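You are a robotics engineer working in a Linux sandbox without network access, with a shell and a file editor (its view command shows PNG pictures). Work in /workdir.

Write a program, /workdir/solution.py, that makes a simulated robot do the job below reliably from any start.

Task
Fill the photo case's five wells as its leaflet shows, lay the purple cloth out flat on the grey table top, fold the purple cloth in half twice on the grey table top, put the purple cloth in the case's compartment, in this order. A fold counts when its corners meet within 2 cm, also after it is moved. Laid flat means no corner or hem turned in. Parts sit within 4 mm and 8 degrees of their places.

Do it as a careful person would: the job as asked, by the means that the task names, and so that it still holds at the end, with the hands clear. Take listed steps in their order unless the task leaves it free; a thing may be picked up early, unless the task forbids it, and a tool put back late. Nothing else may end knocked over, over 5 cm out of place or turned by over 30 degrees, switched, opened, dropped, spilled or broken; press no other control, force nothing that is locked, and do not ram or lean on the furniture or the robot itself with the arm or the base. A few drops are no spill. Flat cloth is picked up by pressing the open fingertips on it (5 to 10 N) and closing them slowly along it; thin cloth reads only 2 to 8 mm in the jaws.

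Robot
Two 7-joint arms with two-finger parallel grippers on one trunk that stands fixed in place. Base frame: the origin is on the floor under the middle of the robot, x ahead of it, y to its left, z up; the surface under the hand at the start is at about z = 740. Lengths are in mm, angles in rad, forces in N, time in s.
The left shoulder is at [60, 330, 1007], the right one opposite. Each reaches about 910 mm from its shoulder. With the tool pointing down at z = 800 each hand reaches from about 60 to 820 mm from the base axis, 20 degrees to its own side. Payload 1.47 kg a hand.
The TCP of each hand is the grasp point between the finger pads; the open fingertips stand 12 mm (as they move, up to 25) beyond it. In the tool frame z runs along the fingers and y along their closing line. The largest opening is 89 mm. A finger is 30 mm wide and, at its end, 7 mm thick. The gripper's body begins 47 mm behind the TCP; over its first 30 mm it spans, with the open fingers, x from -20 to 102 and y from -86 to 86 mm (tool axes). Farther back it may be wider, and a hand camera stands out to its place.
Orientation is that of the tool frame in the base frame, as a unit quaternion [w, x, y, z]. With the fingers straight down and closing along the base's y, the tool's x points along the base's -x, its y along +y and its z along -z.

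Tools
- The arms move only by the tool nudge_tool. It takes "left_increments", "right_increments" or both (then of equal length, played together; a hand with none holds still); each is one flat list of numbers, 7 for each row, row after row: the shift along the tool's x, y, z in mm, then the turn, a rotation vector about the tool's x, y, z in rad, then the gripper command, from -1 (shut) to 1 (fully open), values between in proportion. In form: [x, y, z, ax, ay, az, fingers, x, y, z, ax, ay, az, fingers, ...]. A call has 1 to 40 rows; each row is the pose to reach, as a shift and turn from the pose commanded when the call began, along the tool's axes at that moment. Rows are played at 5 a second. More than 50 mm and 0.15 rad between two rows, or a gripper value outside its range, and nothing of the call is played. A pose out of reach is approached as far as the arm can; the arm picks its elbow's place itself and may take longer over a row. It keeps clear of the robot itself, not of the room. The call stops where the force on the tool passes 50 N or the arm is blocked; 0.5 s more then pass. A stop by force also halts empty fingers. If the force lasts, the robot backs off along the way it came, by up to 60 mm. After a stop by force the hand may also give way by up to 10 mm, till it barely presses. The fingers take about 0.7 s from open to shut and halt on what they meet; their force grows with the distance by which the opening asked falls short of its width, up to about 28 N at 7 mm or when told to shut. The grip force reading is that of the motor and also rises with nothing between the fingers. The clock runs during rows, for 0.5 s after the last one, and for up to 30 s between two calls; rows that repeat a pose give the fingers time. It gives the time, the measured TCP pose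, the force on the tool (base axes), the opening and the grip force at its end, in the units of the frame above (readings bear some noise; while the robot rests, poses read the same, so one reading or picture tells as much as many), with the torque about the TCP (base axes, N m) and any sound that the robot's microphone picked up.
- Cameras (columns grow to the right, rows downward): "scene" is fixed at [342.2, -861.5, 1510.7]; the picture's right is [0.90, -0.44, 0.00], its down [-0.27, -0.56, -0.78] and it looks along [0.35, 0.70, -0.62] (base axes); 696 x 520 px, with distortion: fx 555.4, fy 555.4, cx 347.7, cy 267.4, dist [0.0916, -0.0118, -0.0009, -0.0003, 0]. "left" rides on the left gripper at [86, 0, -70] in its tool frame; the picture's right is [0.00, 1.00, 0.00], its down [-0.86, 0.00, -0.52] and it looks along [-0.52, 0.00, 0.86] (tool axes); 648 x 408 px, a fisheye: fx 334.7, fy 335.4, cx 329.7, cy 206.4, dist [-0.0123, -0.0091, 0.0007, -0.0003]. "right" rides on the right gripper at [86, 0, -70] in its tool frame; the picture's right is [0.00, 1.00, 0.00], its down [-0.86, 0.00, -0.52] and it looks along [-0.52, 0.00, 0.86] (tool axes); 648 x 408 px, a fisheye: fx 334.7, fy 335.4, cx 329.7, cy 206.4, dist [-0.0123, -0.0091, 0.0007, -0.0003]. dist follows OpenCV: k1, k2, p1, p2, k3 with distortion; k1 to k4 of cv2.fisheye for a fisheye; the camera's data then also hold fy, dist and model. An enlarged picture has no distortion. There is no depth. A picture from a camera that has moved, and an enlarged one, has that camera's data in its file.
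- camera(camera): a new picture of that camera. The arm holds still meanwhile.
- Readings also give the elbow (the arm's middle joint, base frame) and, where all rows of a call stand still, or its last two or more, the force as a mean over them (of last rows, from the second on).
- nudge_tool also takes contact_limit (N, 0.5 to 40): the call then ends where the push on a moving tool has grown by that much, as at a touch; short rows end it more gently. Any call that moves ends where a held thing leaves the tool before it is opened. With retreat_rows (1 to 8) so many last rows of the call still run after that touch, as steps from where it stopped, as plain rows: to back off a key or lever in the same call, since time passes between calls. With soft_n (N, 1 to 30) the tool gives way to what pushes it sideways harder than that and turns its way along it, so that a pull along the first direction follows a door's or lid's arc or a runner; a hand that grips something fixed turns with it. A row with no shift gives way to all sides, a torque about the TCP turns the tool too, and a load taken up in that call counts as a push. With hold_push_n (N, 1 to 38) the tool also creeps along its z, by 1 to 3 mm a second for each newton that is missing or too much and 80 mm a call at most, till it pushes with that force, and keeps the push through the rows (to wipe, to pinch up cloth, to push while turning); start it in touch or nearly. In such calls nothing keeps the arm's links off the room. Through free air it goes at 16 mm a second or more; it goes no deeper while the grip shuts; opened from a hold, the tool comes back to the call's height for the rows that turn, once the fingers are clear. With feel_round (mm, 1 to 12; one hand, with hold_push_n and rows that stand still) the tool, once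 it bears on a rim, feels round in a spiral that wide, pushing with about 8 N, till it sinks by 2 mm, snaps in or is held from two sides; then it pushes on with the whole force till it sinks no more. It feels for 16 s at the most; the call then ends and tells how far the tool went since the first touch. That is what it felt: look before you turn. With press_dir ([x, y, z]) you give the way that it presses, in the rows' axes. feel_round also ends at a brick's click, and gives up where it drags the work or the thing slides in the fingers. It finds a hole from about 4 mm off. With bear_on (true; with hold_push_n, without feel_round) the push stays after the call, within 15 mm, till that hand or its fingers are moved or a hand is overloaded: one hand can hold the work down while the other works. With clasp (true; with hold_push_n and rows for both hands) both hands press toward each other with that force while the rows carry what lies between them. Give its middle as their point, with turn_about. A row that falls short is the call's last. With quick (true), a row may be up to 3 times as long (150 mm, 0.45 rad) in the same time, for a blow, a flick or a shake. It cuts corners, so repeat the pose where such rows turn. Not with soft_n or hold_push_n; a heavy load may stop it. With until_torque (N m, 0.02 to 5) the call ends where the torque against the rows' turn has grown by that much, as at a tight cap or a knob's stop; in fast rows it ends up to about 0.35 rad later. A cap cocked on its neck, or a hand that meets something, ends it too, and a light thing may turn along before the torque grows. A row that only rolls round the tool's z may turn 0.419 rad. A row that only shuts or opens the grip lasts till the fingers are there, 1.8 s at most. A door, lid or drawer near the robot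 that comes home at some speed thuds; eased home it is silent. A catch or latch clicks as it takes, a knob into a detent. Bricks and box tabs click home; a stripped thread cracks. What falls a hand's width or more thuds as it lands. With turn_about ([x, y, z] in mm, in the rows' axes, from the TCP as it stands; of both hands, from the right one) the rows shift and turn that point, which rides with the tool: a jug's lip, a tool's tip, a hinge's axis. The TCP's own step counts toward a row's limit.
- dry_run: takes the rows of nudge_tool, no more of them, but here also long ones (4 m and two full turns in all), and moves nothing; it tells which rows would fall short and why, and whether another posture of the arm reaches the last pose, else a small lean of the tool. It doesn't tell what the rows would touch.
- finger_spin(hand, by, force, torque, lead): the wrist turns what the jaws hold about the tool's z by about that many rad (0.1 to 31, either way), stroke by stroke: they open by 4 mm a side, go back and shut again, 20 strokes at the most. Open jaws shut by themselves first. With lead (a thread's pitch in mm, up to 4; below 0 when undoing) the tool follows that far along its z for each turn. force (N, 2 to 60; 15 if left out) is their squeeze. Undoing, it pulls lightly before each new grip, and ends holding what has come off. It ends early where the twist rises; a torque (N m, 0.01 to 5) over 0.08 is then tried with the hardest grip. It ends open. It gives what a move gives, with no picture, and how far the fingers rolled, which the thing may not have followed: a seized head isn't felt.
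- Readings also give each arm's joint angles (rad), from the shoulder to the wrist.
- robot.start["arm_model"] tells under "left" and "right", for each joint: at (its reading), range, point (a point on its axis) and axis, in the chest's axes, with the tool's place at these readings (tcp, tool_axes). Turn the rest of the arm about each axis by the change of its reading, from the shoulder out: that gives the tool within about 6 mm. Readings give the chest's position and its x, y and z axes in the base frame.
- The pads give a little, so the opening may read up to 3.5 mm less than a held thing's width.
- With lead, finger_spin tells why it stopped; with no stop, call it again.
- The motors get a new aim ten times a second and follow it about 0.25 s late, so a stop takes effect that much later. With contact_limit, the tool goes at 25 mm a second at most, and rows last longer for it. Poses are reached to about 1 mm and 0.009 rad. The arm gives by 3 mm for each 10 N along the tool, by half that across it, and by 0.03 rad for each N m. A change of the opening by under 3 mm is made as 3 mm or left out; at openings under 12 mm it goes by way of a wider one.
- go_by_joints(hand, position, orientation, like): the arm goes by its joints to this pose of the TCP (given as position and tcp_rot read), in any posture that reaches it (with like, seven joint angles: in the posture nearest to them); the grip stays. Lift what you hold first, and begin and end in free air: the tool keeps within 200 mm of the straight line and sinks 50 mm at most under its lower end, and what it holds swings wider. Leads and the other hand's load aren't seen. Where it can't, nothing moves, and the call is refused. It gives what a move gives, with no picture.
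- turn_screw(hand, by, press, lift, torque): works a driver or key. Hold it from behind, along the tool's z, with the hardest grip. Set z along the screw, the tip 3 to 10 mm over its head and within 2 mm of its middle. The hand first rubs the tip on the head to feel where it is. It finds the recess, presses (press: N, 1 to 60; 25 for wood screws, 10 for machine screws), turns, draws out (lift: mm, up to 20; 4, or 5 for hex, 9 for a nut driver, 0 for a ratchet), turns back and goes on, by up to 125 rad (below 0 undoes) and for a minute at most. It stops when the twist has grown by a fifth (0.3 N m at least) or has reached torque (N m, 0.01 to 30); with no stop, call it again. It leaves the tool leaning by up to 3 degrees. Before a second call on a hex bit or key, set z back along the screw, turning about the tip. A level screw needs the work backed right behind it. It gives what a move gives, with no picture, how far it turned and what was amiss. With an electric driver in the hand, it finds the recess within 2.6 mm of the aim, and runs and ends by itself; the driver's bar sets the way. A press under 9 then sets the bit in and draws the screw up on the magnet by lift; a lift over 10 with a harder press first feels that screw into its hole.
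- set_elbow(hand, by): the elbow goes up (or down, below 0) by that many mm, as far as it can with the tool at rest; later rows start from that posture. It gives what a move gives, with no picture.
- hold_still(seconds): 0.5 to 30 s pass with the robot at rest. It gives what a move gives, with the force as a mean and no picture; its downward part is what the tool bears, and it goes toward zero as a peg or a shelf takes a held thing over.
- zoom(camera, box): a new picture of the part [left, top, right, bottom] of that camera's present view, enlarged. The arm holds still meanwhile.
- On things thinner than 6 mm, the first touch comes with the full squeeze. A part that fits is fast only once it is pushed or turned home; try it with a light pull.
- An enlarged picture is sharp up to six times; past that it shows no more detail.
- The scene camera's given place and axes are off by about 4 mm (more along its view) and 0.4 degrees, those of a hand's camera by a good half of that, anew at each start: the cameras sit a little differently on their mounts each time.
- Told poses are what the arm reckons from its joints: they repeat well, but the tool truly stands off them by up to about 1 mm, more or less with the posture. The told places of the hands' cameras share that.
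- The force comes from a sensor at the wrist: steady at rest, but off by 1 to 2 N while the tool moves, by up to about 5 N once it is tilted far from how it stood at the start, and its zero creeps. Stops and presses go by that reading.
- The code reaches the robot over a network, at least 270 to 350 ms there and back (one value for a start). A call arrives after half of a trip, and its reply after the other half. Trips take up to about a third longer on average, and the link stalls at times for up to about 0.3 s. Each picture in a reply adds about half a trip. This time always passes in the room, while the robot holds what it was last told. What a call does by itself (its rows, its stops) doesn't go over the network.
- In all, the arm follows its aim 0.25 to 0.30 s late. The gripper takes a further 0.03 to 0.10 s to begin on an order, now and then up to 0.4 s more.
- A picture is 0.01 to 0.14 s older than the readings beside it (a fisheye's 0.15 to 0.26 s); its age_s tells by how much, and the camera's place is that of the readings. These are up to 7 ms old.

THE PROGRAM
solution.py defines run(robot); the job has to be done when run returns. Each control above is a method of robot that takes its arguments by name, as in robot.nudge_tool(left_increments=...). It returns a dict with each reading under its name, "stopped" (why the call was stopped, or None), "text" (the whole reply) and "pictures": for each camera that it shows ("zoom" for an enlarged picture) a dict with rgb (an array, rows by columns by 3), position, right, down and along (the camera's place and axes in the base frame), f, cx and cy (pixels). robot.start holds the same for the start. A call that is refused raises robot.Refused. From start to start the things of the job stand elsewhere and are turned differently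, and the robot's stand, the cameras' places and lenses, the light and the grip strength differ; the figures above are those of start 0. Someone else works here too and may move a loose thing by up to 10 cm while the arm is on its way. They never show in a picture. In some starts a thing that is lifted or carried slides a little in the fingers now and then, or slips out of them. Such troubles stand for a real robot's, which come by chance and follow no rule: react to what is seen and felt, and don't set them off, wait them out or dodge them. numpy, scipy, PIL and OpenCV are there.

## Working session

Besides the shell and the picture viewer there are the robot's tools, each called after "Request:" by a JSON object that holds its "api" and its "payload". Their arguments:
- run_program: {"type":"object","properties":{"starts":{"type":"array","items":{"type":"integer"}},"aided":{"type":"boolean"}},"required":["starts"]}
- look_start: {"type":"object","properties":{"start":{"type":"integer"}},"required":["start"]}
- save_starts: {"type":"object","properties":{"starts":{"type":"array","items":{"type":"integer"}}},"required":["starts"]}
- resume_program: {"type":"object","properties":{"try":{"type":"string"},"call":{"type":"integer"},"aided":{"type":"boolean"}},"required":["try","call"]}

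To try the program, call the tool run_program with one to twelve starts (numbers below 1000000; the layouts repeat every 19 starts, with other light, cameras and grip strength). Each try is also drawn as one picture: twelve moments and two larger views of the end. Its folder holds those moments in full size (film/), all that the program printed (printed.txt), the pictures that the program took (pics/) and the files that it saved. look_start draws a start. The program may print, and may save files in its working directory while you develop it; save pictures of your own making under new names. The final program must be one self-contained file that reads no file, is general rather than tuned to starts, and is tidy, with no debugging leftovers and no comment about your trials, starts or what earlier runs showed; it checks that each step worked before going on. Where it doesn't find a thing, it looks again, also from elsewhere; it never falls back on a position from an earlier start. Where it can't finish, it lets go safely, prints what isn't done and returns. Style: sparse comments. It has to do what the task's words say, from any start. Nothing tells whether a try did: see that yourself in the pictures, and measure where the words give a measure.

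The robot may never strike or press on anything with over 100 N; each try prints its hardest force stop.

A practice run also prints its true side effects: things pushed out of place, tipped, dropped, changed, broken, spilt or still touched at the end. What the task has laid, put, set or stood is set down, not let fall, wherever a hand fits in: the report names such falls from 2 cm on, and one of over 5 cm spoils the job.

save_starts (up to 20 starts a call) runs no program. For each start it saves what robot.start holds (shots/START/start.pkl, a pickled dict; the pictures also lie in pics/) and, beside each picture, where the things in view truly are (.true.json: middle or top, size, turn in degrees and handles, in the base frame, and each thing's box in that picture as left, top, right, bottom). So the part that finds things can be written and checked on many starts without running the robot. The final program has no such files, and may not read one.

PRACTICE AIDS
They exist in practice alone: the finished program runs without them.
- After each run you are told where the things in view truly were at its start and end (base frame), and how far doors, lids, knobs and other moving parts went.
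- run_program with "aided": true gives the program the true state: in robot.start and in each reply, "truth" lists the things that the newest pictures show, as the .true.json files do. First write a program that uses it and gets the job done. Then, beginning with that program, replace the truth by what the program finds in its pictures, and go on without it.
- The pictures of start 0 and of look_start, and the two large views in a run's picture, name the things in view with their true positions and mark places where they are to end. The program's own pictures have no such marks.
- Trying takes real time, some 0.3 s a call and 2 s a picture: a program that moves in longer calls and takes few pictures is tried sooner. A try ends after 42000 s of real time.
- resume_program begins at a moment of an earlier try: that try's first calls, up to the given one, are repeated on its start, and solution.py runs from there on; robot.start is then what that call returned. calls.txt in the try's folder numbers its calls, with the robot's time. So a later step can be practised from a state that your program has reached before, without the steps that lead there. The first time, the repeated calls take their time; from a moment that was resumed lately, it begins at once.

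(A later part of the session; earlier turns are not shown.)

```bash
cd /workdir && cat src/base.py src/motion.py
```

```text
from contextlib import suppress
from functools import cache, cached_property
from itertools import cycle, islice, permutations, product

import cv2
import numpy as np
from scipy import ndimage
from scipy.interpolate import BPoly
from scipy.spatial import ConvexHull
from scipy.spatial.transform import Rotation

TABLE_Z = 740.0
UP = np.array([0.0, 0.0, 1.0])
MAX_OPENING = 89.0
CAMERA_IN_TOOL = np.array([86.0, 0.0, -70.0])
CAMERA_PITCH = 31.1
GRIPPER_BODY = np.array([[[-24, -52, -90], [24, 52, -47]], [[-58, -20, -123], [-24, 20, -85]],
                         [[-37, -52, -160], [37, 52, -90]], [[-45, -55, -270], [45, 55, -160]],
                         [[74, -14, -101], [110, 14, -68]]], float)


class GiveUp(Exception):
    """A step cannot be finished."""


# ---------------------------------------------------------------- geometry

def norm(v):
    return float(np.linalg.norm(v))


def unit(v):
    v = np.asarray(v, float)
    return v / np.maximum(np.linalg.norm(v, axis=-1, keepdims=True), 1e-9)


def dot(a, b):
    return (a * b).sum(-1)


def ramp(value, zero, one):
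    return np.clip((value - zero) / (one - zero), 0, 1)


def at(xy, z):
    xy = np.asarray(xy, float)[..., :2]
    return np.concatenate([xy, np.broadcast_to(z, xy.shape[:-1])[..., None]], -1)


def heading(degrees):
    a = np.radians(degrees)
    return np.stack([np.cos(a), np.sin(a)], -1)


def bearing(v):
    return float(np.degrees(np.arctan2(v[1], v[0])))


def wrap(degrees):
    return (degrees + 180.0) % 360.0 - 180.0


def left_of(v):
    return np.array([-v[1], v[0]])


def turn(axis, degrees):
    return Rotation.from_rotvec(unit(axis) * np.radians(degrees)).as_matrix()


def angle_between(a, b):
    return float(np.degrees(np.arccos(np.clip(unit(a) @ unit(b), -1, 1))))


def lattice(low, high, step):
    """Points of a grid, x along its columns."""
    return np.dstack(np.meshgrid(np.arange(low[0], high[0], step), np.arange(low[1], high[1], step))).astype(float)


def tool_axes(yaw, pitch=0.0, roll=0.0):
    """Fingers down, the camera facing `yaw`; pitch swings the fingertips toward that heading."""
    return turn(UP, yaw) @ np.diag([-1.0, 1.0, -1.0]) @ turn([0, 1, 0], -pitch) @ turn([0, 0, 1], roll)


def tip_length(opening):
    """How far the fingertips stand beyond the TCP; the linkage pushes them out as it shuts."""
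    return np.sqrt(55.0 ** 2 - (opening / 2 - 8) ** 2) - 29.5


def upper_side(rot):
    """The way from the lower finger to the upper one; nil if they stand about level."""
    return np.sign(rot[2, 1]) * (abs(rot[2, 1]) > 0.25) * rot[:, 1]


def finger_blocks(opening):
    """Pads and links as (low corner, high corner) in the tool's axes."""
    blocks = np.array([[[-15.5, 0, -41], [15.5, 7, 0]], [[-8, 7, -41], [8, 14, -12]],
                       [[-15, 0, -65], [15, 21, -41]], [[-8, 15, -100], [8, 50, -60]]]) + [0, opening / 2, tip_length(opening)]
    return [*blocks, *np.sort(blocks * [1, -1, 1], axis=1)]


def skin(blocks, step):
    """Points over the faces of blocks."""
    points = []
    for low, high in blocks:
        grid = np.stack(np.meshgrid(*[np.linspace(a, b, int(np.ceil((b - a) / step)) + 1) for a, b in zip(low, high)]), -1)
        points.append(grid[((grid == low) | (grid == high)).any(-1)])
    return np.vstack(points)


@cache
def gripper_points(opening):
    return np.vstack([skin(finger_blocks(opening), 11), skin(GRIPPER_BODY, 24)])


class Prism:
    """The convex hull of some points on the table, up to a height."""

    def __init__(self, points, top):
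        self.sides, self.top = ConvexHull(points).equations, top

    def gap(self, points):
        return (np.asarray(points, float)[..., :2] @ self.sides[:, :2].T + self.sides[:, 2]).max(-1)

    def distance(self, points):
        side, above = self.gap(points), points[..., 2] - self.top
        return np.hypot(np.maximum(side, 0), np.maximum(above, 0)) + np.minimum(np.maximum(side, above), 0)


class Box(Prism):
    """An upright box standing on the table; `yaw` is the heading of its length."""

    def __init__(self, centre, yaw, length, width, top=TABLE_Z):
        self.centre, self.yaw, self.top = np.array(centre[:2], float), yaw, top
        self.half = np.array([length, width]) / 2
        self.axes = np.array([heading(yaw), heading(yaw + 90)])

    def point(self, local):
        return self.centre + np.asarray(local, float) @ self.axes

    def local(self, points):
        return (np.asarray(points, float)[..., :2] - self.centre) @ self.axes.T

    def corners(self):
        return self.point(self.half * [[1, 1], [-1, 1], [-1, -1], [1, -1]])

    def outline(self, per_side=16):
        corners, steps = self.corners(), np.arange(per_side)[:, None, None] / per_side
        return (corners + steps * (np.roll(corners, -1, 0) - corners)).reshape(-1, 2)

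    def gap(self, points):
        """Distance from the footprint, negative inside it."""
        over = np.abs(self.local(points)) - self.half
        return np.linalg.norm(np.maximum(over, 0), axis=-1) + np.minimum(over.max(-1), 0)


# ---------------------------------------------------------------- cameras

class View:
    """A picture with its camera model."""

    def __init__(self, picture, tool=None, mount=None, cast=(0, 0, 0)):
        self.rgb = np.ascontiguousarray(picture["rgb"], np.uint8)
        self.size = np.array(self.rgb.shape[1::-1])
        self.cast = cast
        self.told_origin = np.array(picture["position"], float)
        axes = np.array([picture["right"], picture["down"], picture["along"]], float).T
        u, _, vt = np.linalg.svd(axes)
        self.told_axes = u @ vt
        self.focal = np.array([picture["f"], picture.get("fy", picture["f"])], float)
        self.centre = np.array([picture["cx"], picture["cy"]], float)
        self.model = picture.get("model")
        self.dist = np.array(picture.get("dist", np.zeros(5)), float)
        self.tool = tool
        self.remount(mount)

    def remount(self, mount):
        self.origin, self.axes = self.told_origin, self.told_axes
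        if mount is not None and self.tool is not None:
            tool_rot = self.tool[1]
            self.origin = self.told_origin + tool_rot @ mount[:3]
            self.axes = Rotation.from_rotvec(tool_rot @ mount[3:] / 1000).as_matrix() @ self.told_axes

    @cached_property
    def raw_tone(self):
        red, green, blue = cv2.split(np.log((cv2.GaussianBlur(self.rgb.astype(np.float32), (0, 0), 0.8) + 8) / 160))
        tone = cv2.merge([red - green, green - blue, (red + green + blue) / 3])
        for block in [*finger_blocks(self.tool[2]), GRIPPER_BODY[0]] if self.tool else []:
            points = self.tool[0] + skin([block + [[-1], [1]]], 15) @ self.tool[1].T
            hull = cv2.convexHull(np.int32(np.clip(self.project(points), -9999, 9999)))
            cv2.fillConvexPoly(tone, hull, (np.nan,) * 3)
        return tone

    def tone_at(self, pixels):
        """Logs of red over green, green over blue and brightness; NaN outside the picture and on the gripper."""
        flat = np.asarray(pixels, np.float32).reshape(-1, 2)
        rows = np.zeros((len(flat) // 1024 + 1, 1024, 2), np.float32)
        rows.reshape(-1, 2)[:len(flat)] = np.clip(flat, -9, 9999)
        tone = cv2.remap(self.raw_tone, rows, None, cv2.INTER_LINEAR, borderValue=(np.nan,) * 3)
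        return tone.reshape(-1, 3)[:len(flat)].reshape(np.shape(pixels)[:-1] + (3,)) - np.float32(self.cast)

    def tone(self, points):
        return self.tone_at(self.project(points))

    def _spread(self, theta):
        k, t2 = self.dist, theta * theta
        return 1 + t2 * (k[0] + t2 * (k[1] + t2 * (k[2] + t2 * k[3])))

    def _distort(self, xy):
        k1, k2, p1, p2, k3 = self.dist
        x, y = xy[..., 0], xy[..., 1]
        r2 = np.minimum(x * x + y * y, 1.5)
        gain = 1 + r2 * (k1 + r2 * (k2 + r2 * k3))
        return np.stack([x * gain + 2 * p1 * x * y + p2 * (r2 + 2 * x * x),
                         y * gain + p1 * (r2 + 2 * y * y) + 2 * p2 * x * y], -1)

    def project(self, points):
        local = (np.asarray(points, float) - self.origin) @ self.axes
        if self.model == "fisheye":
            radius = np.maximum(np.hypot(local[..., 0], local[..., 1]), 1e-9)
            theta = np.minimum(np.arctan2(radius, local[..., 2]), 1.6)
            xy = local[..., :2] * (theta * self._spread(theta) / radius)[..., None]
        else:
            xy = local[..., :2] / np.maximum(local[..., 2:], 1e-3)
            if self.model is not None:
                xy = self._distort(xy)
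        return xy * self.focal + self.centre

    def rays(self, pixels):
        seen = (np.asarray(pixels, float) - self.centre) / self.focal
        if self.model == "fisheye":
            radius = np.maximum(np.linalg.norm(seen, axis=-1, keepdims=True), 1e-9)
            theta = radius
            for _ in range(8):
                theta = radius / self._spread(theta)
            local = np.concatenate([seen / radius * np.sin(theta), np.cos(theta)], -1)
        else:
            xy = seen
            if self.model is not None:
                for _ in range(8):
                    xy = xy + seen - self._distort(xy)
            local = np.concatenate([xy, np.ones_like(xy[..., :1])], -1)
        world = local @ self.axes.T
        return world / np.linalg.norm(world, axis=-1, keepdims=True)

    def on_plane(self, pixels, z):
        ray = self.rays(pixels)
        return self.origin + ray * (z - self.origin[2]) / np.minimum(ray[..., 2:], -1e-3)


def largest_blob(mask):
    labels, count = ndimage.label(mask)
    return labels == 1 + np.argmax(np.bincount(labels.ravel())[1:]) if count else mask > 0


def disc(radius):
    return cv2.getStructuringElement(cv2.MORPH_ELLIPSE, (2 * radius + 1, 2 * radius + 1))


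# ---------------------------------------------------------------- motion

UPPER_ARM, FOREARM, WRIST = (52.5, 293.0), (77.5, 342.5), (76.0, 246.0)
TOOL_BALLS = np.array([[0, 0, 5, 18], [0, 35, -55, 30], [0, -35, -55, 30], [0, 25, -120, 42], [0, -25, -120, 42], [-35, 0, -104, 22],
                       [92, 0, -85, 24], [55, 0, -95, 22], [0, 0, -180, 55], [0, 0, -240, 55]], float)


class Posture:
    """An arm with its elbow straight up, for one pose of the tool or a stack of them."""

    def __init__(self, hand, position, rot):
        self.shoulder, self.position, self.rot = hand.shoulder, np.asarray(position, float), rot
        upper, fore, along = np.hypot(*UPPER_ARM), np.hypot(*FOREARM), rot[..., 2]
        back = self.position - WRIST[1] * along - hand.shoulder
        hinge = unit(np.cross(UP, back))
        for _ in range(6):
            self.wrist = back + WRIST[0] * unit(np.cross(hinge, along))
            out, length = unit(at(self.wrist, 0)), np.linalg.norm(self.wrist, axis=-1)
            slope = np.arccos(self.wrist[..., 2] / length)
            lift, drop = (np.arccos(np.clip((a * a + length ** 2 - b * b) / (2 * a * length), -1, 1))
                          for a, b in ((upper, fore), (fore, upper)))
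            tilt = slope + drop + np.arctan2(*FOREARM)
            self.forearm = at(out * np.sin(tilt)[..., None], np.cos(tilt))
            before, hinge = hinge, unit(np.cross(self.forearm, along))
        self.elbow = upper * at(out * np.sin(slope - lift)[..., None], np.cos(slope - lift))
        level, lean = np.cross(UP, out), slope - lift - np.arctan2(*UPPER_ARM)
        twist = np.arctan2(dot(np.cross(level, hinge), self.forearm), dot(level, hinge))
        bend = np.arccos(np.clip(dot(self.forearm, along), -1, 1))
        self.roll = np.arctan2(-dot(hinge, rot[..., 0]), -dot(hinge, rot[..., 1]))
        self.joints = np.stack([hand.sense * np.arctan2(out[..., 1], out[..., 0]), lean, 0 * lean, tilt - lean,
                                hand.sense * twist, bend, hand.sense * self.roll], -1)
        # Radians to spare before a joint's end or a singularity.
        self.ease = np.min([2.9 - np.abs(self.roll), bend - 0.2, 2.45 - bend, 1.9 - np.abs(twist),
                            tilt - lean - 0.75, 3.12 - tilt + lean, 100 * dot(before, hinge) - 99], axis=0)

    @cached_property
    def balls(self):
        """Rows of centre and radius that cover the arm: the gripper first, the upper arm last."""
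        arm = [(self.wrist - reach * self.forearm, 60) for reach in range(0, 301, 60)]
        arm += [(self.elbow * share, 75) for share in (1, 0.66, 0.33, 0)]
        return np.vstack([np.c_[self.position + TOOL_BALLS[:, :3] @ self.rot.T, TOOL_BALLS[:, 3]],
                          [np.r_[self.shoulder + centre, radius] for centre, radius in arm]])


def ball_gap(first, second):
    return float((np.linalg.norm(first[:, None, :3] - second[:, :3], axis=2) - first[:, 3:] - second[:, 3]).min())


class Hand:
    def __init__(self, side, start):
        self.side = side
        model = start["arm_model"][side]
        self.shoulder, self.sense = np.add(model["point"][0], start["chest position"]), np.sign(model["axis"][0][2])
        self.mount, self.cast = np.zeros(6), np.zeros(3)
        self.lens = start["pictures"][side]
        self.read(start)
        self.opening = self.width

    def read(self, reply):
        w, x, y, z = reply[self.side + "_tcp_rot"]
        self.rot = Rotation.from_quat([x, y, z, w]).as_matrix()
        self.pos = np.array(reply[self.side + "_position"], float)
        self.force = np.array(reply[self.side + "_ft_force"], float)
        self.width = float(reply[self.side + "_width"])
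        self.elbow = np.array(reply[self.side + "_elbow"], float) - self.shoulder
        self.joints = np.array(reply[self.side + "_joint angles"], float)
        self.roll = self.sense * self.joints[6]

    def reaches(self, position, rot, spare=0.0):
        return Posture(self, position, rot).ease > spare

    def viewpoint(self):
        """The camera as it stands now, for aiming; it holds no present picture."""
        axes = self.rot @ turn([0, 1, 0], -CAMERA_PITCH)
        return View(dict(self.lens, position=self.pos + self.rot @ CAMERA_IN_TOOL,
                         right=axes[:, 1], down=-axes[:, 0], along=axes[:, 2]))

    def view(self, picture):
        return View(picture, (self.pos, self.rot, self.width), self.mount, self.cast)

    def yaw(self):
        return bearing(self.rot[:, 1]) - 90

    def twist(self, pose=None):
        """The yaw of a pose or of the present one, counted from the arm's own bearing and kept off the wrist's stop."""
        position, rot, *_ = pose or (self.pos, self.rot)
        return np.clip((bearing(rot[:, 1]) - 90 - bearing(position - self.shoulder)) % 360, 60, 300)

    def fingertips(self):
        return self.pos + tip_length(20) * self.rot[:, 2]

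    def rest(self, pose=None):
        return self.shoulder + [310, 100 * np.sign(self.shoulder[1]), 25], tool_axes(self.twist(pose)), None

    def vantage(self, target, distance, yaw, pitch=0, off=22):
        """A pose near that yaw in which the camera sees the target, `off` degrees from the fingers' line."""
        axis = at(left_of(self.shoulder - target), 0)
        ways = product((0, 15, -15, 30, -30, 45), range(-180, 180, 20))
        for lean, swerve in sorted(ways, key=lambda way: 3 * abs(way[0]) + abs(way[1])):
            rot = turn(axis, lean) @ tool_axes(yaw + swerve, pitch)
            posture = Posture(self, target - rot @ (CAMERA_IN_TOOL + distance * turn([0, 1, 0], -off)[:, 2]), rot)
            if posture.ease > 0 and norm(posture.wrist[:2]) > 190:
                return posture.position, rot
        raise GiveUp(f"the {self.side} hand cannot get a view of {np.round(target)}")

    def turn_between(self, roll_now, rot_from, position, rot_to):
        """Split a turn into a swing of the tool's z and the roll that stays off the wrist's stop."""
        axis = np.cross(rot_from[:, 2], rot_to[:, 2])
        swing = unit(axis) * np.arctan2(norm(axis), rot_from[:, 2] @ rot_to[:, 2])
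        swung = Rotation.from_rotvec(swing).as_matrix() @ rot_from
        roll = np.arctan2(rot_to[:, 0] @ swung[:, 1], rot_to[:, 0] @ swung[:, 0])
        if abs(roll) > 0.15:
            roll += 2 * np.pi * np.round((Posture(self, position, rot_to).roll - roll_now - roll) / (2 * np.pi))
        return swing, roll, roll_now + roll


class Robot:
    """Moves and pictures in the base frame."""

    def __init__(self, api):
        self.api = api
        self.left, self.right = self.hands = Hand("left", api.start), Hand("right", api.start)

    def note(self, reply):
        self.left.read(reply)
        self.right.read(reply)
        return reply

    def play(self, tracks, **options):
        """Play rows of (position, axes, opening) per hand; False if a call was cut short."""
        count = len(next(iter(tracks.values())))
        first = last = 0
        while last < count:
            rows, last = {hand: [] for hand in tracks}, first
            while last < min(count, first + 40):
                steps = {hand: np.r_[hand.rot.T @ (track[last][0] - hand.pos),
                                     Rotation.from_matrix(hand.rot.T @ track[last][1]).as_rotvec(),
                                     np.clip(2 * track[last][2] / MAX_OPENING - 1, -1, 1)]
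                         for hand, track in tracks.items()}
                if max(norm(step[3:6]) for step in steps.values()) > 2.9:
                    break
                for hand, step in steps.items():
                    rows[hand] += np.round(step, 5).tolist()
                last += 1
            reply = self.note(self.api.nudge_tool(**{hand.side + "_increments": rows[hand] for hand in rows}, **options))
            aims = {hand: track[last - 1] for hand, track in tracks.items()}
            for hand, aim in aims.items():
                hand.opening = aim[2]
            if reply["stopped"] or any(norm(hand.pos - aim[0]) > 16 or norm(hand.rot - aim[1]) > 0.2 for hand, aim in aims.items()):
                return False
            first = last - 1
        return True

    def rows(self, paths, speed=240.0, spin=0.72):
        """Rows that take hands together through waypoints (position, axes, opening); None keeps a value."""
        tracks = {hand: [] for hand in paths}
        state = {hand: (hand.pos, hand.rot, hand.opening, hand.roll) for hand in paths}
        for index in range(len(next(iter(paths.values())))):
            legs, count = {}, 1
            for hand, path in paths.items():
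                pos, rot, opening, wrist = state[hand]
                goal = [old if new is None else new for old, new in zip(state[hand], path[index])]
                shift = np.asarray(goal[0], float) - pos
                swing, roll, wrist = hand.turn_between(wrist, rot, pos + shift, goal[1])
                legs[hand] = (pos, shift, rot, swing, roll, opening, goal[2] - opening)
                state[hand] = (pos + shift, goal[1], goal[2], wrist)
                count = max(count, int(np.ceil(5 * max(norm(shift) / speed, np.hypot(norm(swing), roll) / spin))))
            for hand, (pos, shift, rot, swing, roll, opening, spread) in legs.items():
                for s in np.arange(1, count + 1) / count:
                    axes = Rotation.from_rotvec(swing * s).as_matrix() @ rot @ turn(UP, np.degrees(roll * s))
                    tracks[hand].append((pos + shift * s, axes, opening + spread * s))
        return tracks

    def follow(self, paths, speed=240.0, settle=1, **options):
        return self.play({hand: track + track[-1:] * settle for hand, track in self.rows(paths, speed).items()}, **options)

    def rearrange(self, goals, again=True):
        """Take hands to their goals and an idle one to rest, in the order that keeps the arms apart."""
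        def nearest(paths):
            balls = [[Posture(hand, *row[:2]).balls for row in track] for hand, track in self.rows(paths).items()]
            return round(min(30, *map(ball_gap, *balls)) / 3)

        stay, goals = (None, None, None), {hand: goals.get(hand) or hand.rest() for hand in self.hands}
        orders = [{hand: [goals[hand]] for hand in self.hands}]
        orders += [{first: [goals[first], stay], second: [stay, goals[second]]} for first, second in (self.hands, self.hands[::-1])]
        orders += [{hand: [hand.rest(), hand.rest(goals[hand]), *path] for hand, path in order.items()} for order in orders]
        if self.follow(max(orders, key=nearest)):
            return True
        say("  REARRANGE FAILED")
        for hand in 2 * self.hands:
            if again and norm(hand.pos - hand.rest()[0]) > 20:
                self.move(hand, at(hand.pos, max(hand.pos[2], TABLE_Z + 180)))
                self.swing_to(hand, *hand.rest()[:2])
        return again and self.rearrange(goals, False)

    def move(self, hand, position=None, rot=None, opening=None, **options):
        return self.follow({hand: [(position, rot, opening)]}, **options)

    def travel(self, hand, position, rot, opening=None, floor=TABLE_Z + 130):
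        """Go there by way of a height at which the hand clears what is on the table."""
        path = [(at(hand.pos, floor), None, None)] if hand.pos[2] < floor - 1 else []
        if position[2] < floor:
            path.append((at(position, floor), rot, opening))
        return self.follow({hand: path + [(position, rot, opening)]})

    def swing_to(self, hand, position, rot):
        """Go by the joints to that pose with the elbow up, if there is a way."""
        x, y, z, w = Rotation.from_matrix(rot).as_quat()
        with suppress(self.api.Refused):
            self.note(self.api.go_by_joints(hand=hand.side, position=position.tolist(), orientation=[w, x, y, z],
                                            like=Posture(hand, position, rot).joints.tolist()))

    def untangle(self, hand):
        """In free air, bring an elbow that has drifted round back to the top."""
        upright = Posture(hand, hand.pos, hand.rot)
        with suppress(self.api.Refused):
            if norm(hand.elbow - upright.elbow) > 80:
                self.note(self.api.set_elbow(hand=hand.side, by=float(max(upright.elbow[2] - hand.elbow[2], 10))))
        if norm(hand.elbow - upright.elbow) > 110 or abs(hand.joints[2]) > 1.0:
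            self.swing_to(hand, upright.position, upright.rot)

    def grip(self, hands, opening, rows=1, settle=1, **options):
        """Open or shut; of jaws held aslant the lower finger stays in its place."""
        tracks = {}
        for hand in hands:
            widths = np.interp(range(1, rows + settle + 1), (0, rows), (hand.opening, opening))
            tracks[hand] = [(hand.pos + upper_side(hand.rot) * (max(width, 4) - max(hand.opening, 4)) / 2, hand.rot, width)
                            for width in widths]
        return self.play(tracks, **options)

    def look(self, hand, bare=False):
        """A wide picture; unless bare, the gripper is masked in it."""
        picture = self.api.camera(camera=hand.side)["pictures"][hand.side]
        return View(picture, cast=hand.cast) if bare else hand.view(picture)

    def zoom(self, hand, centre, radius):
        """An enlarged picture of the ball of that radius round `centre`."""
        aim = hand.viewpoint()
        pixels, size = aim.project(centre + radius * heading(np.arange(0, 360, 45)) @ aim.axes[:, :2].T), aim.size
        low = np.clip(pixels.min(0), 0, size - 40)
        box = np.r_[low, np.clip(pixels.max(0), low + 39, size - 1)]
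        picture = self.api.zoom(camera=hand.side, box=np.round(box).tolist())["pictures"]["zoom"]
        return hand.view(picture)
```

```bash
cd /workdir && cat src/roomsee.py src/main.py; cat v/x_drop.py; cat v/puck1.py; cat ed.py
```

```text
# ---------------------------------------------------------------- colours and edges

def near(value, middle, half_width):
    return ramp(np.abs(value - middle), 1.5 * half_width, 0.5 * half_width)


COLOURS = {
    "orange": lambda rg, gb, light: ramp(rg + gb, 0.58, 0.7) * ramp(rg, 0.08, 0.16),
    "wood": lambda rg, gb, light: near(rg, 0.17, 0.08) * near(gb, 0.29, 0.13),
    "foam": lambda rg, gb, light: near(rg, 0, 0.08) * near(gb, -0.05, 0.08) * ramp(light, -0.15, -0.4),
    "purple": lambda rg, gb, light: ramp(gb, -0.12, -0.28) * ramp(rg, 0.02, 0.1),
    "sheen": lambda rg, gb, light: ramp(rg - gb, 0.13, 0.23) * ramp(rg, 0.01, 0.05) * ramp(gb, -0.03, -0.08),
    "lined": lambda *tone: np.maximum(COLOURS["orange"](*tone), 0.65 * COLOURS["purple"](*tone)),
    "red": lambda rg, gb, light: ramp(rg - gb, 0.1, 0.3),
    "green": lambda rg, gb, light: ramp(rg, -0.15, -0.35) * ramp(gb, 0.08, 0.22),
    "yellow": lambda rg, gb, light: ramp(gb - 2.2 * rg, -0.02, 0.15) * ramp(gb, 0.25, 0.5) * ramp(rg, -0.1, 0),
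    "blue": lambda rg, gb, light: ramp(rg + gb, -0.06, -0.3) * ramp(rg, 0.0, -0.08),
    "black": lambda rg, gb, light: ramp(light, -0.45, -0.8) * ramp(rg - gb, 0.45, 0.3),
    "white": lambda rg, gb, light: near(rg, 0.02, 0.08) * near(gb, 0.03, 0.12) * ramp(light, -0.5, 0.4),
    "cream": lambda rg, gb, light: near(rg, 0.04, 0.09) * near(gb, 0.08, 0.12) * ramp(light, -0.7, -0.1),
}


def likeness(tone, colour):
    """From 0 to 1; a half where the picture shows nothing."""
    return np.nan_to_num(COLOURS[colour](*np.moveaxis(tone, -1, 0)), nan=0.5)


def find_edges(view, points, outward, reach, contrast):
    """Pixels of the best edge within `reach` mm of each point, its normal in mm per pixel, and its sharpness."""
    pixels = view.project(points)
    tangent = view.project(points + outward) - pixels
    scale = view.focal[0] / np.linalg.norm(points - view.origin, axis=1)
    normals = unit(tangent)
    steps = np.linspace(-1, 1, 31)
    offsets = np.maximum(reach * scale, 3)[:, None] * steps
    probes = pixels[:, None] + normals[:, None] * offsets[..., None]
    gap = normals[:, None] * np.maximum(offsets[:, -1] / 12, 1.2)[:, None, None]
    strength = np.nan_to_num(contrast(view.tone_at(probes - gap) - view.tone_at(probes + gap))) * (1 - 0.5 * steps ** 2)
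    best, rows = np.clip(strength.argmax(1), 1, 29), np.arange(len(points))
    before, peak, after = (strength[rows, best + k] for k in (-1, 0, 1))
    fine = np.clip((before - after) / np.minimum(2 * (before - 2 * peak + after), -1e-9), -1, 1)
    found = pixels + normals * (offsets[rows, best] + fine * offsets[:, 16])[:, None]
    return found, normals / scale[:, None], ramp(peak, 0.02, 0.1), np.isfinite(view.tone_at(pixels)[:, 0])


def any_step(change):
    return np.linalg.norm(change, axis=-1)


def darker_inside(change):
    return -change[..., 2]


def warmer_inside(change):
    return change[..., 0] + change[..., 1]


def fit_edges(views, outline, guess, reaches, contrast, slack=None):
    """Fit `outline(values, view) -> points, outward` to the pictures; also gives the share of it that was seen."""
    values = guess = np.array(guess, float)
    slack = np.full(len(guess), 1e3) if slack is None else np.array(slack, float)

    def misses(trial):
        shapes = [outline(trial, view)[0] for view in views]
        return np.concatenate([((view.project(shape) - found) * normals).sum(1)
                               for view, shape, (found, normals, _, _) in zip(views, shapes, edges)])

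    for reach in reaches:
        edges = [find_edges(view, *outline(values, view), reach, contrast) for view in views]
        sharp, shown = (np.concatenate([edge[k] for edge in edges]) for k in (2, 3))
        miss, step = misses(values), np.zeros(len(values))
        slopes = np.array([misses(values + nudge) - miss for nudge in np.eye(len(values)) / 100]).T * 100
        for _ in range(8):
            trusted = slopes.T * sharp ** 2 / (1 + ((miss + slopes @ step) / (reach / 4)) ** 2)
            step = -np.linalg.solve(trusted @ slopes + np.diag(slack ** -2), trusted @ miss + (values - guess) / slack ** 2)
        values = values + step
    return values, float(sharp @ (np.abs(misses(values)) < 0.4 * reaches[-1]) / max(shown.sum(), len(shown) / 3))


# ---------------------------------------------------------------- seeing the room

TABLE_SIZE = (797.0, 920.0)
CASE_SIZE, CASE_TOP, CASE_FLOOR = (336.0, 216.0), TABLE_Z + 26, TABLE_Z + 5
COMPARTMENT_AT, COMPARTMENT_SIZE = (56.0, 0.0), (216.0, 208.0)
FOAM_AT, FOAM_SIZE, WELL_DEPTH = (-108.0, 0.0), (112.0, 208.0), 14.0
CASE_BLOCKS = [((-110, 0), (116, 216)), ((166, 0), (4, 216)), ((0, 106), (336, 4)), ((0, -106), (336, 4))]
BOARD_SIZE, BOARD_TOP = (320.0, 80.0), TABLE_Z + 9
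FIELD = (np.array([120.0, -760.0]), np.array([1000.0, 640.0]))


def colour_cast(view):
    """The tint of the grey table top, the commonest in the middle of the work space."""
    tone = view.tone(at(lattice((380, -350), (750, 350), 5), TABLE_Z)).reshape(-1, 3) + view.cast
    tint = tone[np.abs(tone).max(1) < 0.4, :2]
    middle = np.median(tint, axis=0)
    return np.r_[np.median(tint[np.abs(tint - middle).max(1) < 0.06], axis=0), 0]


def find_table(left_view, right_view):
    grid = lattice(*FIELD, 2)
    left, right = (view.tone(at(grid, TABLE_Z)) for view in (left_view, right_view))
    xs, ys = grid[0, :, 0], grid[:, 0, 1]
    light = np.median(np.nan_to_num(np.where(ys[:, None] > 0, left[..., 2], right[..., 2]))[np.abs(ys) < 330], axis=0)
    rise = np.exp(ndimage.minimum_filter1d(light, 13, origin=-6)[3:]) - np.exp(light[:-3])
    front = xs[np.argmax(rise * (xs[:-3] < 480))] + 3
    strip = (xs > front + 10) & (xs < front + 480)
    wood = np.median(likeness(right[:, strip], "wood"), axis=1)
    light = np.median(np.nan_to_num(left[:, strip, 2]), axis=1)
    seam = ndimage.uniform_filter1d(wood, 61, origin=30) * (wood - np.roll(wood, -4))
    brink = np.roll(np.abs(light - np.roll(light, -4)), -int(TABLE_SIZE[1] / 2))
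    side = ys[np.argmax((seam + np.minimum(brink, 0.3)) * (ys < -300))] + 4
    return Box([front + TABLE_SIZE[0] / 2, side + TABLE_SIZE[1] / 2], 0, *TABLE_SIZE)


def match_box(view, table, z, size, panels):
    """The best place on the table for a box with panels (colour, middle, size, weight), and its score."""
    step, half = 5.0, 5.0 * np.ceil(np.hypot(*size) / 10 + 3)
    low, high = table.centre - table.half, table.centre + table.half - [200, 0]
    grid, stencil = lattice(low - half, high + half, step), lattice((-half, -half), (half + 1, half + 1), step)
    tone, on_table = view.tone(at(grid, z)), table.gap(grid) < 0
    tone[..., 2] -= np.nanpercentile(np.r_[tone[on_table, 2], 0], 60) - 0.1
    fields = {colour: np.float32(np.where(on_table, 2 * likeness(tone, colour) - 1, -1)) for colour, *_ in panels}
    best = (-np.inf,)
    for yaw in range(-180, 180, 3):
        box, score = Box([0, 0], yaw, *size), 0
        for colour, middle, extent, weight in panels:
            cover = np.float32(ramp(Box(box.point(middle), yaw, *extent).gap(stencil), step / 2, -step / 2))
            score = score + weight * cv2.matchTemplate(fields[colour], cover, cv2.TM_CCORR) / cover.sum()
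        row, column = np.unravel_index(score.argmax(), score.shape)
        if score[row, column] > best[0]:
            best = (score[row, column], Box(grid[row, column] + half, yaw, *size, z))
    return best


def refine_box(views, box, reaches):
    def outline(values, view):
        moved = Box(values[:2], values[2], *2 * box.half)
        return at(moved.outline(24), box.top), at(np.tile(heading(values[2] + np.arange(90, 361, 90)), (24, 1)), 0)

    values, seen = fit_edges(views, outline, [*box.centre, box.yaw], reaches, warmer_inside)
    return Box(values[:2], values[2], *2 * box.half, box.top), seen


def find_case(view, table):
    score, case = match_box(view, table, CASE_TOP, CASE_SIZE,
                            [("lined", (58, 0), (220, 216), 0.7), ("foam", FOAM_AT, FOAM_SIZE, 0.3)])
    return refine_box([view], case, (14, 7, 4))[0] if score > 0.03 else None


def find_board(view, table):
    score, board = match_box(view, table, BOARD_TOP, BOARD_SIZE, [("wood", (0, 0), BOARD_SIZE, 1.0)])
    return refine_box([view], board, (10, 5))[0] if score > -0.2 else None


def find_leaflet(view, table, known):
    """The printed stand at the back: the largest stretch of busy pattern there."""
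    grid = lattice(table.centre - table.half + [350, 15], table.centre + table.half - [90, 15], 3)
    light = view.tone(at(grid, TABLE_Z))[..., 2]
    busy = ndimage.maximum_filter(np.nan_to_num(light, nan=-9), 5) - ndimage.minimum_filter(np.nan_to_num(light, nan=9), 5) > 0.22
    for thing in known:
        busy &= thing.gap(grid) > 25
    blob = largest_blob(busy)
    return Prism(grid[blob], TABLE_Z + 270) if blob.sum() > 600 else None


def find_heap(views, table):
    grid = lattice(*FIELD, 3)
    purple = np.any([likeness(view.tone(at(grid, TABLE_Z + 15)), "purple") > 0.6 for view in views], axis=0)
    blob = largest_blob(purple & (table.gap(grid) < 30))
    return grid[blob] if blob.sum() > 200 else None


def ring(centre, radius, count=48):
    outward = at(heading(np.arange(count) * 360 / count), 0)
    return centre + radius * outward, outward


def find_wells(view, foam):
    """Rows of x, y, radius for the five dark circles in the foam, the widest first."""
    local = lattice(-foam.half, foam.half, 1)
    light = np.nan_to_num(view.tone(at(foam.point(local), CASE_TOP))[..., 2], nan=-0.5)
    slopes = [np.clip(ndimage.gaussian_filter(light, 1, order=order), -0.06, 0.06) for order in ((0, 1), (1, 0))]
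    radii, stencil = np.arange(10, 31, 1.0), lattice((-33, -33), (34, 34), 1)
    scores = []
    for radius in radii:
        band = ramp(np.abs(np.linalg.norm(stencil, axis=2) - radius), 1.2, 0)
        scores.append(sum(cv2.filter2D(slope, -1, band * unit(stencil)[..., k] / band.sum(), borderType=cv2.BORDER_CONSTANT)
                          for k, slope in enumerate(slopes)))
    scores, wells = np.array(scores), []
    for _ in range(5):
        size, row, column = np.unravel_index(scores.argmax(), scores.shape)
        if scores[size, row, column] < 0.025:
            return None
        wells.append([*foam.point(local[row, column]), radii[size]])
        scores[:, np.linalg.norm(local - local[row, column], axis=2) < radii[size] + 14] = 0
    return np.array(sorted(wells, key=lambda well: -well[2]))


def refine_well(view, xy, radius):
    """Where the well is in this picture, or None if it is not near `xy`."""
    xy, seen = fit_edges([view], lambda values, _: ring(at(values, CASE_TOP), radius), xy, (6, 3, 1.5, 1), darker_inside)
    return xy if seen > 0.6 else None


def calibrate(views, wells):
    """The camera's true seat on the hand and the wells' true places, from pictures at several turns and heights."""
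    def outline(values, view):
        view.remount(values[:6])
        rings = [ring(at(xy, CASE_TOP), radius) for xy, radius in zip(values[6:].reshape(-1, 2), wells[:, 2])]
        return [np.vstack(column) for column in zip(*rings)]

    guess = np.r_[np.zeros(6), wells[:, :2].ravel()]
    values, seen = fit_edges(views, outline, guess, (10, 5, 2, 1), darker_inside, [4] * 6 + [100] * 2 * len(wells))
    return values[:6], values[6:].reshape(-1, 2), seen


# ---------------------------------------------------------------- the job

STEPS = ["fill the wells", "lay the cloth flat", "fold the cloth", "fold the cloth again", "put the cloth in the compartment"]
CLOTH_TRIES = 4


class Job:
    def __init__(self, api):
        self.robot = Robot(api)
        self.room = Room(self.robot)
        self.packer, self.folder = Packer(self.robot, self.room), Folder(self.robot, self.room)
        self.done = 0

    def uncover_wells(self):
        robot, room = self.robot, self.room
        for yaw in (-70, -110, -70, -200, -290):
            robot.follow({robot.left: [robot.left.rest()]})
            if room.measure_wells(yaw):
                return
            if room.heap.gap(room.foam().outline()).min() < 0:
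                self.folder.draw_out(self.folder.survey())
            robot.rearrange({})
            room.survey()
        raise GiveUp("the wells were not found")

    def lay_flat(self, shape):
        folder = self.folder
        if not folder.is_flat(shape):
            shape = folder.flatten(shape)
        for bearable in (2.3, 2.3, 4, 8, np.inf):
            if not self.robot.left.mount.any():
                shape = folder.calibrate(shape)
            if folder.square_up(shape):
                shape = folder.survey()
            if folder.is_flat(shape) and folder.least_curl(shape) < bearable:
                folder.press_corners(shape)
                shape = folder.survey()
                if folder.is_flat(shape):
                    break
            shape = folder.flatten(shape)
        return shape

    def fold_and_stow(self, shape):
        """Go on from the flat cloth for as long as each step is seen to have worked, or to have changed nothing."""
        folder = self.folder
        looks = {2: folder.is_flat, 3: folder.is_strip, 4: folder.is_packet, 5: folder.is_stowed}
        steps = {2: folder.fold, 3: folder.fold_again, 4: folder.stow}
        self.done = 2
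        for _ in range(16):
            say("PHASE", STEPS[self.done])
            if not steps[self.done](shape):
                break
            height = TABLE_Z + 4.5 * self.done - 4
            shape = folder.survey(height)
            if folder.rumpled and folder.smooth_strip(shape):
                shape = folder.survey(height - 4.5)
            if looks[self.done + 1](shape):
                self.done += 1
            elif not looks[self.done](shape):
                break
            if self.done == len(STEPS):
                return shape
        self.done = 1
        return shape

    def work(self):
        robot, packer, folder = self.robot, self.packer, self.folder
        self.room.survey()
        self.uncover_wells()
        packer.fill(KINDS)
        self.done = 1
        say("PHASE", STEPS[self.done])
        packer.make_room()
        shape = self.fold_and_stow(self.lay_flat(folder.survey()))
        for _ in range(CLOTH_TRIES - 1):
            if self.done < len(STEPS):
                say("PHASE again")
                shape = self.fold_and_stow(self.lay_flat(shape))
        if self.done < len(STEPS):
            raise GiveUp("the cloth would not fold neatly")
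        say("PHASE check")
        robot.rearrange({})
        packer.fill(packer.unseated(KINDS))

    def withdraw(self):
        """Set down whatever is still held and take the hands clear."""
        robot = self.robot
        if any(map(holds_cloth, robot.hands)):
            self.folder.put_down()
        for hand in robot.hands:
            if hand.width > hand.opening + 3:
                robot.move(hand, at(hand.pos, TABLE_Z + 25), speed=25, contact_limit=3)
                robot.grip([hand], hand.width + 14, rows=3)
                robot.move(hand, hand.pos + 100 * UP, speed=120)
        robot.rearrange({})


def run(robot):
    robot = Spy(robot)  # dev
    job = Job(robot)
    try:
        job.work()
        print("Done: the wells are filled and the cloth lies folded in the compartment.")
    except (GiveUp, robot.Refused) as trouble:
        print(f"Stopped: {trouble}. Not done: {', '.join(STEPS[job.done:] or STEPS[:1])}.")
        say("STOPPED", trouble)
    except Exception:  # dev
        say(__import__("traceback").format_exc())
    with suppress(GiveUp, robot.Refused):
        job.withdraw()
    say("END", job.done, Spy.me.state["t"])

Spy.cap=24*60
_ins0=Packer.insert
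def _ins(self,held):
    rng=self.__dict__.setdefault('rng',np.random.default_rng(Spy.me.no)); seen=self.__dict__.setdefault('seen',set())
    if held.kind in seen or (rng.random()<0.35 and held.kind is not KINDS[1]): seen.add(held.kind); return _ins0(self,held)
    seen.add(held.kind); hand=self.hand; seat=self.seated(held.kind).foot
    way=unit((hand.pos-seat)[:2]); case=self.room.case
    if rng.random()<0.5: xy=seat[:2]+rng.uniform(8,22)*heading(rng.uniform(0,360))
    else:
        t=np.arange(0,400.); t=t[np.argmax(case.gap(seat[:2]+t[:,None]*way)>0)]; xy=seat[:2]+(t+rng.uniform(0,14))*way
    self.robot.move(hand,at(xy,hand.pos[2]),speed=200); self.robot.grip([hand],held.girth()+14); self.robot.grip([hand],held.girth()-10,settle=3)
    say('DROP',held.kind.name,xy,case.gap(xy)); self.room.parts[held.kind]=self.seated(held.kind); return False
Packer.insert=_ins
def _work(self):
    self.room.survey(); self.uncover_wells(); self.packer.fill(KINDS); say('SUCCESS')
Job.work=_work
from dev import *
exec(open('v/lens1.py').read().split("if __name__")[0])
K=KINDS[0]
vs=pair('runs/067_start197',(37,39)); p=refine_part(vs,Part(K,[468,-310,757.],-UP)); print(p.centre,p.tilt,p.score)
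for v in vs:
    rs=np.arange(21,28,.25); pts=p.foot+np.stack([np.c_[np.outer(rs,heading(a)),0*rs] for a in range(0,360,10)])@p.frame(v.origin)
    t=v.tone(pts)[...,2]; print((np.abs(np.diff(t,axis=1)).mean(0)*100).round().astype(int))
K.profile[1]=(0,24.5); K.profile=np.insert(K.profile,2,(1.5,26),axis=0); K.colours.insert(1,None)
K.rims=np.array([(0,float(sys.argv[1])),(1.5,25.9),(28.4,26),(31.5,22)])
for d in sorted(glob.glob('runs/0[456]*')):
    if not os.path.exists(d+'/log.txt'): continue
    L=open(d+'/log.txt').read().split('\n'); z=[]
    for l in L:
        m=re.match(r'\[(\d+)\] zoom',l)
        if m: z.append(int(m.group(1)))
        m=re.match(r'  inspect puck light (\[.*?\]) (\S+) (\S+) (.*)',l)
        if m:
            c,tilt,score=np.array(eval(m.group(1))),float(m.group(2)),float(m.group(3))
            if not os.path.exists(f'{d}/pk/{z[-1]:03d}.pkl'): continue
            vs=pair(d,z[-2:]); T=vs[-1].truth.get('puck light')
            if not T or norm(c-T['centre'])>8: continue
            a=refine_part(vs,Part(K,c,UP)); b=refine_part(vs,Part(K,c-2*UP,-UP))
            if a.score-b.score<.2: print(d[5:],z[-1],T['tilt'],'old',round(score),'up',round(a.tilt),round(a.score*100),(a.centre-T['centre'])[2].round(1),'down',round(b.tilt),round(b.score*100),(b.centre-T['centre'])[2].round(1))
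def sub(f,a,b,n=1):
    f=f if '/' in f else f'/workdir/src/{f}.py'
    s=open(f).read(); assert a in s,(f,a); open(f,'w').write(s.replace(a,b) if n==0 else s.replace(a,b,n))
def cut(f,a,b,new):
    """replace from a up to (not including) b; b None = end"""
    f=f if '/' in f else f'/workdir/src/{f}.py'
    s=open(f).read(); i=s.index(a); j=len(s) if b is None else s.index(b,i+1); open(f,'w').write(s[:i]+new+s[j:])
```

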